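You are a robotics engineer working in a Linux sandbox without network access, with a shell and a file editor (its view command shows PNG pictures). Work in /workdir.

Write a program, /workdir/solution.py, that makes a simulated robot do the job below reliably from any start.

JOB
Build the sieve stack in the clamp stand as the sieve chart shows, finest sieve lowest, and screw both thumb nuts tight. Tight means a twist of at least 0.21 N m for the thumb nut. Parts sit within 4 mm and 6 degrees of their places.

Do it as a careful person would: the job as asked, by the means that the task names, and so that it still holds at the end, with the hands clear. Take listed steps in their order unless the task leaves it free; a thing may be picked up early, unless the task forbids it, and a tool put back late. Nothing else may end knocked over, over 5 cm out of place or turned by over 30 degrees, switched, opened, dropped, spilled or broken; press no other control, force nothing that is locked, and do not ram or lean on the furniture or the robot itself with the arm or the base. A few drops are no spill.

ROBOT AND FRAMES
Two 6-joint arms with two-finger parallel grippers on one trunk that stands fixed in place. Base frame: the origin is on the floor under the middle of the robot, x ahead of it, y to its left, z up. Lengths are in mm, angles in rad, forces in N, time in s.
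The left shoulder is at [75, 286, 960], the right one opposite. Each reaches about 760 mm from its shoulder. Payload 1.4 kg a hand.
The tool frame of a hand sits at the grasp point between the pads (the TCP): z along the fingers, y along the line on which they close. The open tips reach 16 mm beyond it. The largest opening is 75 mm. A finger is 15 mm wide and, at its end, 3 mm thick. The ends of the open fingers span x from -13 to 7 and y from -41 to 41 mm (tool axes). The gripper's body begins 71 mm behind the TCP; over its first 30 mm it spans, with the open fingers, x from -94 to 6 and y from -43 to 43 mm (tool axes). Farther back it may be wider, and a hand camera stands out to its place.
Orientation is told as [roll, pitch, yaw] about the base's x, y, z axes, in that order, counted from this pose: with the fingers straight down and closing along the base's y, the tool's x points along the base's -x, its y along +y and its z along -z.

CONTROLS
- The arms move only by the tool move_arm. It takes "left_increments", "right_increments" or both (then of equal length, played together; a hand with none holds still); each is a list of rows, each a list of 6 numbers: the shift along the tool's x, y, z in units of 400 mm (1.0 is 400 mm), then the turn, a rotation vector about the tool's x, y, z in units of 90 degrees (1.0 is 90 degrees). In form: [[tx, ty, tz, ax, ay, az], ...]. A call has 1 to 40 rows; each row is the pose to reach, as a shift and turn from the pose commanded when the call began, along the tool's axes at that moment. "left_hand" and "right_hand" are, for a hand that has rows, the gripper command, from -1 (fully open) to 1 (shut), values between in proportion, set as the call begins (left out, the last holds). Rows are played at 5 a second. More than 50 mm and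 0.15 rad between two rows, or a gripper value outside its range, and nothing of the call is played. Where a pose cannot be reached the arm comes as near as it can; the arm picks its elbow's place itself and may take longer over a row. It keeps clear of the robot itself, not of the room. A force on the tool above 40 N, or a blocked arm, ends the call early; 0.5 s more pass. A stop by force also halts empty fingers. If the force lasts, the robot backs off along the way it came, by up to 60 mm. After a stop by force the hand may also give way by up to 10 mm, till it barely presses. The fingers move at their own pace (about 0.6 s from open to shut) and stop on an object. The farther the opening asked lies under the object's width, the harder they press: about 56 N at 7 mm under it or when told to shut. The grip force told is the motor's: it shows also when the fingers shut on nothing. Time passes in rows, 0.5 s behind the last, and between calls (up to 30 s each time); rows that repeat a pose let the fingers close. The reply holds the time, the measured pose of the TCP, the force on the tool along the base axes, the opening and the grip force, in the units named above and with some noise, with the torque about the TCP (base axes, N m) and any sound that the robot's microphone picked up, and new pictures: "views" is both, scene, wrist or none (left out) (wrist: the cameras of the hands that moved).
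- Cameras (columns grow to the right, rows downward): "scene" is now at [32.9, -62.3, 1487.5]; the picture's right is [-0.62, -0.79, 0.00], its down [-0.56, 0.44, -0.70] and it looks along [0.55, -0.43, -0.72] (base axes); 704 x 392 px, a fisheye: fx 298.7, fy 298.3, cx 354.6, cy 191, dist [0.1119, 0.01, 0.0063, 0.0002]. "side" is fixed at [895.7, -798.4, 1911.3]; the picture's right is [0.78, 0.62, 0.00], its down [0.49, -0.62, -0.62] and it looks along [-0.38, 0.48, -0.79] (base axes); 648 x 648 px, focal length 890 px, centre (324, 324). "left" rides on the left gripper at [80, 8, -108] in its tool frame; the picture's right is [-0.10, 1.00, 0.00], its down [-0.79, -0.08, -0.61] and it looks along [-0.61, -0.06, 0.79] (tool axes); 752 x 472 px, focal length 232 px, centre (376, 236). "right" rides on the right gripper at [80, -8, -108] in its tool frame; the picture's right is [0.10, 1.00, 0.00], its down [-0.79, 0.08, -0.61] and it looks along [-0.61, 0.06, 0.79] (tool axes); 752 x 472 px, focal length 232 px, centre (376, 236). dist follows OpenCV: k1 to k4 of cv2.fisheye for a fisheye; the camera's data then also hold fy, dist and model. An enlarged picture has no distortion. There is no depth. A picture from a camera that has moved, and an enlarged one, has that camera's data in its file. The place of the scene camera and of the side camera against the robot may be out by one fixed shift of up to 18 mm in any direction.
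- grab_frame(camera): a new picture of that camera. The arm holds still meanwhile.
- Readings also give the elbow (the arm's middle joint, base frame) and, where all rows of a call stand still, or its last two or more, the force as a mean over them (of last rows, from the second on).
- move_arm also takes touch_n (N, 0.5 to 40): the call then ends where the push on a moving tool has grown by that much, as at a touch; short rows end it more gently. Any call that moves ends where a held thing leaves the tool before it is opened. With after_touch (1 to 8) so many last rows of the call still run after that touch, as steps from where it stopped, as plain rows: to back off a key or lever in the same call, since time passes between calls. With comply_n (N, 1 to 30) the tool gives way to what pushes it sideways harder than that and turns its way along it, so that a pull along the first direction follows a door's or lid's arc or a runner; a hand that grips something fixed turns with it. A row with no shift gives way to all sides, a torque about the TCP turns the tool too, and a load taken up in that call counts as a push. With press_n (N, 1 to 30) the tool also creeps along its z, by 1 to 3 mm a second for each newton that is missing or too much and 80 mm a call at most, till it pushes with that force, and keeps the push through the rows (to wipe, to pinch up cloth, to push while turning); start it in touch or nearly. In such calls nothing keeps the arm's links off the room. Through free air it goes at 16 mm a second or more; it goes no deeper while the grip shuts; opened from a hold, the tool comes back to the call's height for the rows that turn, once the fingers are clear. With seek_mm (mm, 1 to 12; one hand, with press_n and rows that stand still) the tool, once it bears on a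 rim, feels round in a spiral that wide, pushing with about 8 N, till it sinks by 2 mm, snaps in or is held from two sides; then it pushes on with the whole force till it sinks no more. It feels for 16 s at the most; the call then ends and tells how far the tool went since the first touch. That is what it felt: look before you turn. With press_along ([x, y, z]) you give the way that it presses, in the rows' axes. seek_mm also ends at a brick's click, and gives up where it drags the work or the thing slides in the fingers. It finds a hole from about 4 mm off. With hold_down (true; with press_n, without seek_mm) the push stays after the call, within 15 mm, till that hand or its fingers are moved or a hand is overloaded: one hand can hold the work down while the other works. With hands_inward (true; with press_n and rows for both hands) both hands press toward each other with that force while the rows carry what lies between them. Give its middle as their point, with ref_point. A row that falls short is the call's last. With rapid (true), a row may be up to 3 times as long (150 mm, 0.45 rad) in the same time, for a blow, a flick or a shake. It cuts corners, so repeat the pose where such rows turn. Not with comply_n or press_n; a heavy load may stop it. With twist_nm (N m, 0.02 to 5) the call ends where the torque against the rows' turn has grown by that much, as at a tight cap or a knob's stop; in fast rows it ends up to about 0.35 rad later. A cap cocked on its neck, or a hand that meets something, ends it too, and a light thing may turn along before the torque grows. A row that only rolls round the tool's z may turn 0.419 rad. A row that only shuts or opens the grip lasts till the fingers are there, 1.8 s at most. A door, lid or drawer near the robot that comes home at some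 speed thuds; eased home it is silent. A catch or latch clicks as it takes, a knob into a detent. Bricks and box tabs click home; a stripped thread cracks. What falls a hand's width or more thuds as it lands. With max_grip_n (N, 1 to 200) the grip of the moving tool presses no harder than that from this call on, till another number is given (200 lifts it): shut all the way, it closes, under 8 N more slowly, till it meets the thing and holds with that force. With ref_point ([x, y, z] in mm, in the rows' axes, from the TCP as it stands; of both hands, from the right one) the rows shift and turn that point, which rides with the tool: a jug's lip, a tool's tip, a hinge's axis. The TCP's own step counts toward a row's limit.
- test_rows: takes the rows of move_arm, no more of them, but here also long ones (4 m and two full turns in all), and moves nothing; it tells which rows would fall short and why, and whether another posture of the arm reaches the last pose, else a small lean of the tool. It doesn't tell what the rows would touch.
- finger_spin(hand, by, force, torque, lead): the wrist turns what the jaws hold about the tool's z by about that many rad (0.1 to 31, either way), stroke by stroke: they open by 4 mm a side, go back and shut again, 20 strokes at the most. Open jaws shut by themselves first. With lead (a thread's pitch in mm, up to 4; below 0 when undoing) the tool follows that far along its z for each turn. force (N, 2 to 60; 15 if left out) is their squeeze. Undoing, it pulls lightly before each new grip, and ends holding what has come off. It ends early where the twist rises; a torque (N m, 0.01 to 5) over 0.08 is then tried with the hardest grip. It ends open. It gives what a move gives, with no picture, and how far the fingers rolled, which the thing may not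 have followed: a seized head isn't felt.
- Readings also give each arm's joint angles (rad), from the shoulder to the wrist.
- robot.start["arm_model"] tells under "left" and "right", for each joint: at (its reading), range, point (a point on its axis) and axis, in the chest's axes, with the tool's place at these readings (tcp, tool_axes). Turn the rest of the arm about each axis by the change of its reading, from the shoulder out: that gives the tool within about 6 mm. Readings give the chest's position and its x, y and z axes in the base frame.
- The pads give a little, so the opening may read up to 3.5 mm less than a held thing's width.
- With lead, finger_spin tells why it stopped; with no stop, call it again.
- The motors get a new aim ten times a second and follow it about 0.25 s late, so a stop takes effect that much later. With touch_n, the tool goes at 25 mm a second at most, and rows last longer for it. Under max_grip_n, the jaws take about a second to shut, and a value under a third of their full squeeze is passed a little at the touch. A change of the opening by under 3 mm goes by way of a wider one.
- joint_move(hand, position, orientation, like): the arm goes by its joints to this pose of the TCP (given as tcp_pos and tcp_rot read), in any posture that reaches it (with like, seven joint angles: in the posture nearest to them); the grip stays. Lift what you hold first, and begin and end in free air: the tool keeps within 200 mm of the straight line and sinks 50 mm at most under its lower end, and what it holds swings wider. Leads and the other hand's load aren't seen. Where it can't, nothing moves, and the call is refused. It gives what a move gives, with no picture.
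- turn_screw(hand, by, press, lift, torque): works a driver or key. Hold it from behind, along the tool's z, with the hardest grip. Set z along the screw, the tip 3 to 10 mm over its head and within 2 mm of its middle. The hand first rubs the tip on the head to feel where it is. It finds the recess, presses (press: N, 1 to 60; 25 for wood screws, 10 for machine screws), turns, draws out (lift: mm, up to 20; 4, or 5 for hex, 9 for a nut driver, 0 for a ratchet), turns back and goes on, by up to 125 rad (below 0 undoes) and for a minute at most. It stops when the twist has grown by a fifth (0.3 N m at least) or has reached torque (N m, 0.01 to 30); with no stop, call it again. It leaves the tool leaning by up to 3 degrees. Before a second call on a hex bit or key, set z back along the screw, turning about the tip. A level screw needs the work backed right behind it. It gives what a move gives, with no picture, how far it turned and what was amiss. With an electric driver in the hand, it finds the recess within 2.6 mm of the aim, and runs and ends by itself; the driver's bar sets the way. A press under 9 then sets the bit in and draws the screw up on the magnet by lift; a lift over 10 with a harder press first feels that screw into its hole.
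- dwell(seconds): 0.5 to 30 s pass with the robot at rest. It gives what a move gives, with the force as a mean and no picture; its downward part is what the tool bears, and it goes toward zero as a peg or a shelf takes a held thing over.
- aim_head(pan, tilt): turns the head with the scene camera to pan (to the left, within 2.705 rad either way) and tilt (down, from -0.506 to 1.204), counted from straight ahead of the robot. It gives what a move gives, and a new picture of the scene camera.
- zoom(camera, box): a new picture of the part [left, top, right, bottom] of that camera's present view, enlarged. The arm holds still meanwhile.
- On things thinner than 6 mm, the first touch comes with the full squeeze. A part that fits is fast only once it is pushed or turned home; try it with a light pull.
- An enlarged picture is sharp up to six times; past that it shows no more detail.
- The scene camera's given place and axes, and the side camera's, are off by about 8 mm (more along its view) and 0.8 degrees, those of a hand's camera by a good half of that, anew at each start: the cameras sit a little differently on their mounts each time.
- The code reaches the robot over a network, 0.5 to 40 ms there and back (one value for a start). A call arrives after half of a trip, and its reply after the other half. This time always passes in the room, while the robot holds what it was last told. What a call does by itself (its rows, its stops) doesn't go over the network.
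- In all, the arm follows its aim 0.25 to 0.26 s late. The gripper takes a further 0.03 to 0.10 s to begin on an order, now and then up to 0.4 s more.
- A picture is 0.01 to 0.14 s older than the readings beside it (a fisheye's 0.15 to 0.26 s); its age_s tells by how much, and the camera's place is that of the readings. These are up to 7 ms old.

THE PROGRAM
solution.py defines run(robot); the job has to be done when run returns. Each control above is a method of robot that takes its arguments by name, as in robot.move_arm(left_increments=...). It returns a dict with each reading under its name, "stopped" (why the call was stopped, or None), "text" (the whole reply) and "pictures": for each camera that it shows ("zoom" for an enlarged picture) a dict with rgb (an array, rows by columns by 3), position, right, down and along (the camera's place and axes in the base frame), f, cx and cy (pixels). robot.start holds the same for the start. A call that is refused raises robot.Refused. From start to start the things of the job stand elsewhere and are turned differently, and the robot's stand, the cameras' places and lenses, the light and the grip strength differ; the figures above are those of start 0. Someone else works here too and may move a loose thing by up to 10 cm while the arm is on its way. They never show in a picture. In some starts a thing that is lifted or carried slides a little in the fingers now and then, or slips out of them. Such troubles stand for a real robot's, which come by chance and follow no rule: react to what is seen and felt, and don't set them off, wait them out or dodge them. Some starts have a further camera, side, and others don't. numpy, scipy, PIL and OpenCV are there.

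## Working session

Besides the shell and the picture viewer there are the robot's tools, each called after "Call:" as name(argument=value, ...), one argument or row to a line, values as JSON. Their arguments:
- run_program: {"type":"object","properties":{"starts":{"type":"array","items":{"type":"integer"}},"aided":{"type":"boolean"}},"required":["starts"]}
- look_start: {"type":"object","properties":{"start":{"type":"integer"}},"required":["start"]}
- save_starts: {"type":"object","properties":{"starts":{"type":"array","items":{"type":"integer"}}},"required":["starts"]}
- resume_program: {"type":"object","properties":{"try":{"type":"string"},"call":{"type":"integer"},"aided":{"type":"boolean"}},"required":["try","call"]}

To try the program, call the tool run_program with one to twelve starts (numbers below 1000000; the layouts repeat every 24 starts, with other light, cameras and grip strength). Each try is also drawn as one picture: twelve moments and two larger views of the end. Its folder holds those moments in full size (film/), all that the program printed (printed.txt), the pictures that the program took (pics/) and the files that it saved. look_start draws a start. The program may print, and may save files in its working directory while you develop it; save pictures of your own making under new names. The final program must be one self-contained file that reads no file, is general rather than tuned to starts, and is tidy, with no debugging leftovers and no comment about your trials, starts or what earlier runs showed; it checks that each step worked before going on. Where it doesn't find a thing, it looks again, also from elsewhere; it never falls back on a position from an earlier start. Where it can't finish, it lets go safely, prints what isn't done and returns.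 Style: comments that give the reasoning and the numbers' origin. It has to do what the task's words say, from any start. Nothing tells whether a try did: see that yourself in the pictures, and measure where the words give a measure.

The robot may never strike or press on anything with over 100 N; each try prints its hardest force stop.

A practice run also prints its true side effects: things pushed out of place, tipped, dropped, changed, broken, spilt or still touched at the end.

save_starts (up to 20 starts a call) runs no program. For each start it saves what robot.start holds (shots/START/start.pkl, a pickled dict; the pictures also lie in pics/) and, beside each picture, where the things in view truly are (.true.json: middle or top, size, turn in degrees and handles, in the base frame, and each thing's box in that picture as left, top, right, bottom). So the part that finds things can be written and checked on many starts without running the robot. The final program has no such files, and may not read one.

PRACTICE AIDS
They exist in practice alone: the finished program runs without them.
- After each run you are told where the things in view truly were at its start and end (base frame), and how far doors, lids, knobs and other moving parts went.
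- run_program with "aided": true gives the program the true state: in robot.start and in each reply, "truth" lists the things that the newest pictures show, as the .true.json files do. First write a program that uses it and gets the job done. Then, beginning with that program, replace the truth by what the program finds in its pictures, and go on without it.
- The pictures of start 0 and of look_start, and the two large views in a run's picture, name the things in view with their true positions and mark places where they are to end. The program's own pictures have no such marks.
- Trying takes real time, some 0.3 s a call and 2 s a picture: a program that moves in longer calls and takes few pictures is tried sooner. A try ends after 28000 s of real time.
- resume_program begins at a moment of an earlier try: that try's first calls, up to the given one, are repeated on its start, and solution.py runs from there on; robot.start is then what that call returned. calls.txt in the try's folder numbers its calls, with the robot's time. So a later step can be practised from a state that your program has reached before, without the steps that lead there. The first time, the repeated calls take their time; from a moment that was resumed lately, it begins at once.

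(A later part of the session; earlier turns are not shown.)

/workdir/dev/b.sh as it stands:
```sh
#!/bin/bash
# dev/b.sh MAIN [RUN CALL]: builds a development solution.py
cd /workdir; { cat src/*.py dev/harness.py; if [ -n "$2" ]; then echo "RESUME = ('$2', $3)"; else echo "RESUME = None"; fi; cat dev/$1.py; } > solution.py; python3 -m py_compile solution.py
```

```bash
cd /workdir && sed -n 291,530p src/g_job.py
```

```text
                self.sight_part(arm, part, 5, locate)

        arm.set_opening(openings[0])
        self.travel(arm, before(HOVER + 10))
        arm.free_height = before(0)[0][2] + HOVER + 10
        if self.on_stand(part):
            self.sight_stand(arm, 20)
        self.sight_part(arm, part, 8 if self.on_stand(part) else 25)
        arm.settle(before(28), 1.5, 4)
        self.sight_part(arm, part, 7)
        arm.move(before(14), before(0))
        glance()
        arm.settle(before(0), 1.2, 1.2)
        if norm(before(0)[0] - arm.pose[0]) > 5:
            raise Trouble(f"the {arm.name} hand does not get to the {part.name}")
        glance()
        self.loose.remove(part)
        arm.held, arm.hold, arm.openings = part, compose(inverse(arm.pose), part.pose), openings
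        arm.taken_at = part.pose, arm.offset, arm.skew
        # A soft first touch lets the part right itself between the pads without a jolt.
        arm.set_opening(openings[1], 10)
        arm.play([arm.aim], max_grip_n=200)
        arm.rise()
        self.sight_load(arm, 6)

    def set_down(self, arm, pose):
        """Stand the load at this pose and lift the hand clear of it. That goes
        by feel, except for the bar on the lid's knob, where it must balance."""
        goal = arm.carrying(pose)
        self.travel(arm, moved(goal, HOVER * Z))
        arm.free_height = goal[0][2] + HOVER + 10
        if arm.held.shape is BAR and self.on_stand(arm.held):
            self.lower_onto(arm, pose, 0)
        else:
            arm.lower(moved(goal, -20 * Z))
        self.release(arm, pose)
        arm.rise()

    def release(self, arm, pose):
        part, arm.held = arm.held, None
        part.pose = pose
        self.loose.append(part)
        self.note_left(part, pose)
        arm.set_opening(arm.openings[0])

    def stand_up(self, part):
        """A hand at the bench can tilt by 90 degrees or so, so a part that
        lies upside down is first set on its side, and then taken anew."""
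        opening = min(WAISTS[part.shape][1] + 22, WIDEST)
        for _ in range(5):
            self.sight_rest(part)
            if not part.fallen():
                return
            arm, hand, place, axes = plan_turn(self.arms, part, opening, self.spots, self.posts(part), self.bench)
            approach = unit(Z - hand[1][2, 1] * hand[1][:, 1])
            self.take(arm, part, compose(inverse(part.pose), hand), approach, (opening, 0))
            self.set_down(arm, resting(part.shape, axes @ arm.hold[1], place))
        raise Trouble(f"the {part.name} does not come to stand upright")

    def note_left(self, part, pose):
        at = compose(inverse(self.stand.pose), pose)
        self.last_left = Part(part.name, part.shape, at) if self.on_stand(Part(part.name, part.shape, pose)) else None

    def bring_over(self, arm, seat, engaged):
        """Hold the part level and 4 mm clear over its seat. The joints' play moves
        it by a mm or so at each step, so the demand eases from look to look."""
        self.sight_fit(arm, seat)
        for tolerance in np.linspace(0.8, 1.6, 8) * (1 if arm.held.shape is NUT else 1.4):
            arm.settle(arm.carrying(moved(seat, (engaged + 4) * Z)), 0.8, 2)
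            if norm(self.sight_fit(arm, seat)[:2]) < tolerance:
                return
        raise Trouble(f"the {arm.held.name} does not come to rest over its seat")

    def lower_onto(self, arm, seat, engaged):
        """Lower the part till it is surely guided and can drop the last bit by itself; pressed home it
        would shift the stack or rock the bar. What the camera judges least well is distance: a round part
        looks a mm too near, the bar nearly as much too far, and one that catches is tried nearer and farther."""
        shape = arm.held.shape
        bias, step = {BAR: (0.7, 1.2), NUT: (-1, -1.2)}.get(shape, (-1, -1.7))
        # The bar can still catch on the shoulders under the threads, 14 mm over its seat.
        guided = 12 if shape is BAR and engaged else max(2.5, 0.55 * engaged)
        for farther in bias + step * np.array([0, 1, -1, 2]):
            aim = moved(seat, farther * ahead(heading(arm.pose[1])))
            self.bring_over(arm, aim, engaged)
            arm.free_height = arm.pose[0][2] + 8
            arm.lower(arm.carrying(moved(aim, engaged / 10 * Z)))
            miss = self.sight_fit(arm, aim)
            if not self.fitted and miss[2] > 2:
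                # Unlike a sieve, the stand's ring does not shift to meet the pan, which is slid in on its chamfer.
                arm.move(arm.carrying(moved(aim, -at_most(miss, 5))))
                arm.move(arm.pose)
                miss = self.sight_fit(arm, aim)
            if miss[2] < guided and norm(miss[:2]) < 6:
                return
            arm.rise()
        raise Trouble(f"the {arm.held.name} stops {norm(miss):.0f} mm from its seat")

    def set_on_stand(self, carry, position, engaged):
        arm, part = carry.arm, carry.arm.held
        arm.offset, arm.skew = self.at_stand[arm]
        seat, level = standing(position, carry.place_yaw), carry.tilt in LEVEL_TILTS
        if not level:
            seat = position, arm.leaning(moved(seat, (engaged + 4) * Z))

        def over(height, back=0):
            return arm.carrying(moved(seat, height * Z - back * ahead(self.facing())))

        (back, height), *stages = LEVEL_WAY if level else [(70, engaged + 22)]
        self.travel(arm, over(height, back))
        self.sight_load(arm, 5, self.sight_stand(arm, 20, angle=2 * DEG))
        for back, height in stages:
            arm.settle(over(height, back), 4, 4)
            self.sight_stand(arm, 10)
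        arm.settle(over(engaged + 13, back), 6, 4)
        arm.move(over(engaged + 12))
        arm.free_height = over(engaged + 12)[0][2]
        self.note_left(part, seat)
        try:
            self.lower_onto(arm, seat, engaged)
            self.release(arm, seat)
        finally:
            self.withdraw(arm, part.shape, level)

    def withdraw(self, arm, shape, level):
        """Leave the stand straight backward, which is free even if the stand has been pushed.
        A level hand, which lies along the rods' line, leaves over their tips as it came."""
        if arm.holding() or level:
            arm.rise()
        elif shape is SIEVE:
            # Tilting on by 4 degrees wins back the reach that rising costs.
            arm.settle((arm.pose[0] + LIFT_OUT * Z, arm.pose[1] @ turn(-4 * DEG * Y)), 4, 4)
        back = -RETREAT * ahead(self.facing() if level else heading(arm.pose[1]))
        arm.move(moved(arm.pose, 6 * Z), moved(arm.pose, 6 * Z + back))
        arm.free_height = 0

    # -- choosing the way --

    def fit_next(self):
        name, at = self.to_fit[0]
        position = compose(self.stand.pose, (at, LEVEL))[0]
        if SHAPES[name] in (SIEVE, LID) and self.fitted:
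            # The play in the sieve below is used to bring the stack back to the stand's axis.
            aside = flat(self.stand.pose[1] @ self.fitted[-1].pose[0])
            position = position + aside - at_most(aside, PLAY)
        candidates = [p for p in self.loose if p.name == name]
        if not candidates:
            raise Trouble(f"the {name} is not to be seen")
        # One that is left on the stand must be put right before another of its kind comes.
        candidates = [p for p in candidates if self.on_stand(p)] or candidates
        part = candidates[0]
        if self.troubled and part.shape in RESTS and not self.on_stand(part):
            for candidate in candidates:
                self.stand_up(candidate)
        if not self.sits(part, position):
            carry, part = (self.carry_for_bar if name == "bar" else self.carry_for)(candidates, position)
            self.pick(carry, part)
            self.set_on_stand(carry, position, ENGAGED[part.shape])
            if not (self.sight_on_stand(carry.arm, part) and self.sits(part, position)):
                raise Trouble(f"the {name} does not sit on its seat")
        self.loose.remove(part)
        seen = compose(inverse(self.stand.pose), part.pose)[0]
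        self.fitted.append(Part(name, part.shape, (at + at_most(flat(seen - at), 2.5), LEVEL)))
        self.last_left, self.empty = None, []
        self.to_fit.pop(0)
        for arm in self.arms:
            arm.tilts_tried.clear()
        self.assemble()

    def sits(self, part, position):
        """A part that has missed its rim or rod stands at least 3 mm too high, leans
        by 6 degrees or lies over 10 mm aside; a bar may also lie across the rods' line."""
        miss = part.pose[0] - position
        across = part.shape is BAR and abs(part.pose[1][:, 0] @ self.stand.pose[1][:, 1]) > 0.1
        return abs(miss[2]) < 2.2 and norm(miss) < 7 and lean(part.pose[1]) < 5 * DEG and not across

    def on_stand(self, part):
        return part.pose[0][2] > self.bench + PLATE_TOP / 2 and not part.fallen()

    def end_at(self, part, position=None):
        """Where a part is taken, or another position for it. The hand's camera
        is not on the rods there, so they are given 8 mm more room."""
        along, posts = bearing(part.pose[1][:, 0]), self.posts(part)
        if not self.on_stand(part):
            posts[posts[:, 3] < 5, 3] += 8
        return End(part.pose[0] if position is None else position,
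                   (along, along + np.pi) if part.shape is BAR else None, ((0, 0), (0, 28), (0, HOVER + 10)), posts)

    def carry_for(self, candidates, position):
        """The easiest carry to a seat, and its part. Where no arm reaches both, the
        part is first stood on a free spot from which the other arm can take it."""
        shape = candidates[0].shape
        yaws = self.facing() + np.arange(-24, 25, 4) * DEG if shape in (SIEVE, LID) else None
        posts, high = self.posts(), ENGAGED[shape] + 13
        under = (norm(posts[:, :2] - position[:2]) < posts[:, 3] + 30) & (posts[:, 3] > 5)
        seat = End(position, yaws, ((0, -2), (0, high), (RETREAT, high)), posts[~under])
        direct, part = max(((plan_carry(self.arms, shape, self.end_at(p), seat, self.bench), p) for p in candidates),
                           key=lambda option: option[0].ease)
        relays = []
        for spot in self.spots[:len(BANDS)] if direct.ease < 4 else ():
            if all(norm(spot - p.pose[0]) > 80 for p in [self.stand, *self.loose]):
                stop = self.end_at(part, spot)
                legs = [plan_carry(self.arms, shape, *ends, self.bench)
                        for ends in ((self.end_at(part), stop), (stop, seat))]
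                relays.append((together([leg.ease for leg in legs]), spot, legs))
        ease, spot, legs = max(relays, key=lambda relay: relay[0], default=(-np.inf, None, None))
        if ease < direct.ease + 2:
            return direct, part
        self.pick(legs[0], part)
        self.set_down(legs[0].arm, standing(spot, legs[0].place_yaw))
        return legs[1], part

    def carry_for_bar(self, candidates, position):
        """Only a nearly level hand can hold the bar along the rods' line over their tips, and
        such a hand cannot reach down to the bench. So the bar is first laid on the lid's knob,
        across the rods' line. Returns the carry from there onto the rods."""
        bar, = candidates
        posts, facing = self.posts(bar), self.facing()
        stations = (0, ENGAGED[BAR] + 15), (0, 10), (RETREAT, 10)

        def onto_rods(*yaws):
            rods = End(position, (facing - 90 * DEG, facing + 90 * DEG), stations[:2] + LEVEL_WAY[:1], posts, facing)
            return plan_carry(self.arms, BAR, End(position, yaws, stations, posts), rods, self.bench, LEVEL_TILTS)

        def onto_knob(yaw):
            return plan_carry(self.arms, BAR, self.end_at(bar), End(position, [yaw], stations[1:], posts), self.bench)

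        if self.on_stand(bar):
            return onto_rods(*self.end_at(bar).yaws), bar
        lay, thread = max(((onto_knob(yaw), onto_rods(yaw)) for yaw in facing + np.arange(-40, 41, 10) * DEG),
                          key=lambda pair: together([carry.ease for carry in pair]))
        self.pick(lay, bar)
        self.set_on_stand(lay, position, 0)
        return thread, bar
```

```bash
cd /workdir && cat src/h_nuts.py src/i_run.py
```

```text
# ---------------------------------------------------------------------------
# Screwing the nuts down.
# ---------------------------------------------------------------------------

THREAD_PITCH = 1.25  # M8
NUT_TILT = 74 * DEG  # gives the longest swings, 100 to 130 degrees
NUT_OPENING = 46.0  # 9 mm of room on each side of the head while the hand swings back
PACE = 0.1  # rad a row at any joint; faster, the soft wrist strays from the arc by several mm
# Twists in N m. A nut rubs on its sleeve with up to 0.21 before it is home.
RUBBING = 0.15  # from here on the stand may turn along on the bench
TIGHT = 0.26  # the 0.21 that is asked for, and twice the reading's noise on top
HOME = TIGHT + 0.21  # tight even if the rubbing does not count
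# The stand is so light that a hand on a nut rocks, drags and turns it. So the hand also presses it
# onto the bench: with 8 N while the nut runs free, and then harder each time that the stand gives way.
LIGHT_PIN, FIRM_PINS = 8, (15, 17, 19, 21, 21)


class Swing:
    """No hand can stand upright over a rod, so a nut is taken from the side and turned
    by swinging the whole hand about it, stroke by stroke, clockwise as seen from above."""

    def __init__(self, job, nut):
        self.job, self.nut = job, nut
        # The arm on the nut's own side is the steadier one, which is worth 20 degrees of swing.
        self.arm = max(job.arms, key=lambda arm: len(self.free_arc(arm)) + 4 * (arm.side * nut.pose[0][0] > 0))
        self.yaws = self.plan()
        self.aims = []  # the command for each of the yaws
        self.at_start = self.at_rehearsal = None  # the arm's offset and skew where a stroke begins
        self.friction = 0.0  # the twist that the joints' friction alone shows
        self.twist = 0.0  # the highest that the nut has been given

    def place(self):
        return compose(self.job.stand.pose, self.nut.pose)

    def grip(self, yaw, back=0):
        """The head's middle lies 10 mm up, and 3 mm beyond the TCP it is well within the pads."""
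        return self.place()[0] + 10 * Z - (3 + back) * ahead(yaw), hand_axes(yaw, NUT_TILT)

    def free_arc(self, arm):
        """The longest run of headings, 5 degrees apart, at which this hand has room and reach. Bent
        sideways by over 72 degrees the wrist nears the pose in which two of its joints line up."""
        posts = self.job.posts()
        posts = posts[norm(posts[:, :2] - self.place()[0][:2]) > 6]
        yaws = self.job.facing() + np.arange(100, -101, -5) * DEG
        poses = [self.grip(yaw) for yaw in yaws]
        free = arm.clearances(poses, NUT_OPENING, posts, self.job.bench) > 9
        free &= [arm.reach([pose]) > 12 and abs(arm.joints(pose)[4]) < 72 * DEG for pose in poses]
        runs = np.split(np.arange(len(yaws)), np.flatnonzero(np.diff(free)) + 1)
        return max((yaws[run[free[run]]] for run in runs), key=len)

    def plan(self):
        """The heading at which the hand turns round, and six along the stroke. The
        wrist's play is taken up in the first 8 degrees, before the fingers shut."""
        arc = self.free_arc(self.arm)
        if len(arc) < 8:
            raise Trouble("no hand has room to swing about the nut")
        return np.r_[arc[0], np.linspace(arc[0] - 8 * DEG, arc[-1], 6)]

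    def look(self, reach=10):
        """Correct the hand's pose by the stand and the nut, and return the nut's height over its sleeve."""
        view = self.job.sight_stand(self.arm, reach, self.place(), 2.5 * DEG)
        nut = Part("nut", NUT, self.place())
        fit = locate(view, NUT, nut.pose, 2.5, 0.5 * DEG, 0, self.job.hiding(self.arm, nut))
        if fit.support < chance_support(NUT):
            raise Trouble("the nut is not to be seen on its rod")
        shift = fit.pose[0] - nut.pose[0]
        self.arm.correct(moved(nut.pose, flat(shift) / 2), nut.pose)
        self.nut.pose = moved(self.nut.pose, shift * Z)
        return self.nut.pose[0][2] - NUT_SEAT

    def lack(self, yaw):
        return self.grip(yaw)[0] - self.arm.pose[0]

    def strayed(self, offset, skew):
        """How far the stand has shifted and turned since the arm had this offset and skew."""
        return norm(flat(self.arm.offset - offset)), abs(turn_vector(self.arm.skew @ skew.T)[2])

    def arc(self, aims, angle):
        """Commands that lead through these, so spaced that no joint turns by much more than angle from
        one to the next. Toward the arc's ends the wrist's joints turn up to three times as far as the hand."""
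        fine = aims[:1] + [pose for a, b in itertools.pairwise(aims) for pose in between(a, b, 1, 0.4 * DEG)]
        joints = [posture(self.arm.base, aim)[0] for aim in fine]
        gone = np.cumsum(np.abs(np.diff(joints, axis=0)).max(1))
        return [fine[1 + i] for i in np.searchsorted(gone, np.linspace(0, gone[-1], int(gone[-1] / angle) + 2)[1:])]

    def pinned(self, aim, pin):
        """The command that presses the nut toward the middle of the stand's foot, so that all its corners
        bear. A pressing arm draws back by a fifth of its push, so as much is added the other way."""
        inward = self.job.stand.pose[0] - self.place()[0]
        return self.arm.pressing(aim, pin * (0.2 * unit(flat(aim[0] - self.arm.base)) - inward / inward[2]))

    def pinning(self, aim, pin):
        """Commands that let the push grow by 4 N a row."""
        return [self.pinned(aim, force) for force in np.linspace(0, pin, round(pin / 4) + 1)]

    def sweep(self, aims, **options):
        self.arm.play(aims + aims[-1:], **options)

    def feel_round_to(self, goal):
        """Swing the open hand by sight. Over 35 degrees the arm's error changes
        by 4 mm at the most, so the fingers stay clear even if one look fails."""
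        here = heading(self.arm.pose[1])
        for yaw in np.linspace(here, goal, int(abs(goal - here) / (35 * DEG)) + 2)[1:]:
            with contextlib.suppress(Trouble):
                self.look()
            self.arm.move(self.grip(yaw))

    def __enter__(self):
        """Put the open fingers around the nut, at the middle of the arc."""
        job, arm = self.job, self.arm
        arm.set_opening(NUT_OPENING)
        job.travel(arm, self.grip(self.yaws[3], 70))
        job.assemble(without=self.nut)
        job.sight_stand(arm, 25)
        arm.settle(self.grip(self.yaws[3], 35), 2, 3)
        self.look(8)
        arm.settle(self.grip(self.yaws[3]), 2, 3)
        return self

    def __exit__(self, *_):
        """Draw the fingers back along their own heading, however the stand may have turned."""
        arm = self.arm
        arm.set_opening(NUT_OPENING)
        self.feel_round_to(self.yaws[3])
        arm.move(moved(arm.pose, -85 * ahead(heading(arm.reading[1]))))
        self.job.assemble()

    def rehearse(self):
        """A light push tips the stand, so the swing is first made with open
        fingers, to learn the commands that keep them centred on the nut."""
        arm = self.arm
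        self.look()
        self.yaws = self.plan()
        self.feel_round_to(self.yaws[0])
        self.aims, torques = [arm.aim], []
        for yaw in self.yaws[1:]:
            arm.move(self.grip(yaw))
            torques.append(arm.torque)
            self.look()
            self.aims.append(moved(arm.aim, self.lack(yaw)))
            if yaw == self.yaws[1]:
                self.at_start = self.at_rehearsal = arm.offset, arm.skew
        self.friction = np.mean(torques)

    def swing_back(self):
        """Go to where a stroke begins. Returns the nut's height."""
        arm = self.arm
        for _ in range(5):
            way = [aim for aim in self.aims[:0:-1] if heading(aim[1]) > heading(arm.aim[1])]
            self.sweep(self.arc([arm.aim, *way, self.aims[0]], PACE) + self.arc(self.aims[:2], PACE))
            arm.offset, arm.skew = self.at_start
            height = self.look()
            self.at_start = arm.offset, arm.skew
            # Of the first 2 mm, half is the arm's scatter. More means that the stand has moved.
            lack = self.lack(self.yaws[1])
            self.aims = [moved(aim, lack - at_most(lack, 2) / 2) for aim in self.aims]
            shifted, turned = self.strayed(*self.at_rehearsal)
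            if shifted > 12 or turned > 6 * DEG:  # that uses up the arc's spare reach and room
                self.rehearse()
            elif norm(flat(lack)) < 2.5:
                return height
        raise Trouble("the fingers do not come to rest around the nut")

    def shut(self, force):
        self.arm.set_opening(0, force)
        if not 23 < self.arm.gap < 30:
            raise Trouble(f"the fingers read {self.arm.gap:.0f} mm on a head of 28 mm")

    def stroke(self):
        """Turn the free-running nut in one go. If that ends early, the next look tells how things stand."""
        self.shut(20)
        swing = [self.pinned(aim, LIGHT_PIN) for aim in self.arc(self.aims[1:], PACE)]
        on, off = (self.pinning(self.aims[end], LIGHT_PIN) for end in (1, -1))
        with contextlib.suppress(Trouble):
            self.sweep(on + swing + off[::-1], twist_nm=TIGHT)
        self.arm.set_opening(NUT_OPENING)

    def run_down(self):
        """Turn the nut till it is a stroke or so short of its sleeve."""
        advance = THREAD_PITCH * np.ptp(self.yaws[1:]) / (2 * np.pi)
        for _ in range(2 * int((THREAD_START - NUT_SEAT) / advance)):
            height = self.swing_back()
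            if height < advance + 0.2:
                return
            self.stroke()
        raise Trouble(f"the nut stays {height:.1f} mm over its sleeve")

    def stand_stays(self):
        """Whether the stand is seen to be within 4 degrees of where it was when the stroke began."""
        try:
            self.job.sight_stand(self.arm, 15, self.place(), 3.5 * DEG)
        except Trouble:
            return False
        return self.strayed(*self.at_start)[1] < 4 * DEG

    def firm_stroke(self, pin):
        """Turn with a hard grip, and read the twist every 10 degrees, so that the stand cannot be turned by
        much more; every 5 once it rises, as it then gains 0.05 N m a degree. Returns whether the stand stayed."""
        arm, stays = self.arm, True
        aim, aims = self.aims[1], self.arc(self.aims[1:], 5 * DEG)
        self.shut(55)
        self.sweep(self.pinning(aim, pin))
        while aims and stays and self.twist < HOME:
            aim = aims.pop(0)
            if aims and self.twist < TIGHT:
                aim = aims.pop(0)
            self.sweep([self.pinned(aim, pin)])
            self.twist = max(self.twist, arm.torque - self.friction)
            stays = not RUBBING < self.twist < HOME or self.stand_stays()
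        self.sweep(self.pinning(aim, pin)[::-1])
        arm.set_opening(NUT_OPENING)
        return stays

    def tighten(self):
        pins = list(FIRM_PINS)
        # Four turns take up far more than any slack in the stack; by then the fingers only slide.
        for _ in range(int(8 * np.pi / np.ptp(self.yaws[1:]))):
            self.swing_back()
            if not self.firm_stroke(pins[0]):
                pins.pop(0)
                self.rehearse()
            if self.twist > HOME or not pins:
                break
        if self.twist < TIGHT:
            raise Trouble(f"the twist on the nut rises to {self.twist:.2f} N m only")
        print(f"A nut is tight at {self.twist:.2f} N m.")


def screw(job, which, *stages):
    """Take a nut, the right (0) or the left (1), through these stages."""
    with Swing(job, [part for part in job.fitted if part.shape is NUT][which]) as swing:
        swing.rehearse()
        for stage in stages:
            stage(swing)


# ---------------------------------------------------------------------------
# The whole job.
# ---------------------------------------------------------------------------

TRIES = 10


def steps_of(job):
    """The steps as (what they do, how). The bar rocks on the lid's knob, so neither nut
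    gets tight before both are down; and the work on a nut may shift the stand a little."""
    return [("find the parts", job.survey),
            *((f"fit the {name}", job.fit_next) for name, _ in SEATS),
            ("run the right nut down", lambda: screw(job, 0, Swing.run_down)),
            ("find the stand again", job.survey),
            ("screw the left nut tight", lambda: screw(job, 1, Swing.run_down, Swing.tighten)),
            ("find the stand again", job.survey),
            ("screw the right nut tight", lambda: screw(job, 0, Swing.tighten)),
            ("look the finished stack over", job.survey)]


def attempt(job, what, step):
    """Do a step. After a failure the hand is emptied and all is looked for anew."""
    for failures in range(TRIES):
        try:
            job.troubled = failures > 0
            if job.troubled:
                job.back_out()
                job.survey()
            step()
            return True
        except (Trouble, job.robot.Refused) as trouble:
            print(f"Could not {what}: {trouble}.")
    return False


def clear_hands(job):
    """Put down whatever is held and park the arms."""
    for step in (job.back_out, job.park_all):
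        try:
            step()
        except (Trouble, job.robot.Refused) as trouble:
            print(f"Could not clear the hands: {trouble}.")


def run(robot):
    job = Job(robot)
    steps = steps_of(job)
    while steps and attempt(job, *steps[0]):
        steps.pop(0)
    clear_hands(job)
    if steps:
        print("Not done: " + ", ".join(what for what, _ in steps) + ".")
    else:
        print("The stack is built and both nuts are tight.")
```

```bash
cd /workdir && dev/b.sh m0 && cat dev/m0.py && rm -rf src_old10 && cp -r src src_old10
```

```text
def main(job):
    if job is None: job = Job(SPY); job.done = 0
    else: job.assemble()
    steps = steps_of(job)[job.done:]
    while steps and attempt(job, *steps[0]):
        steps.pop(0); job.done += 1; checkpoint(job)
    clear_hands(job); print('left', len(steps))
```

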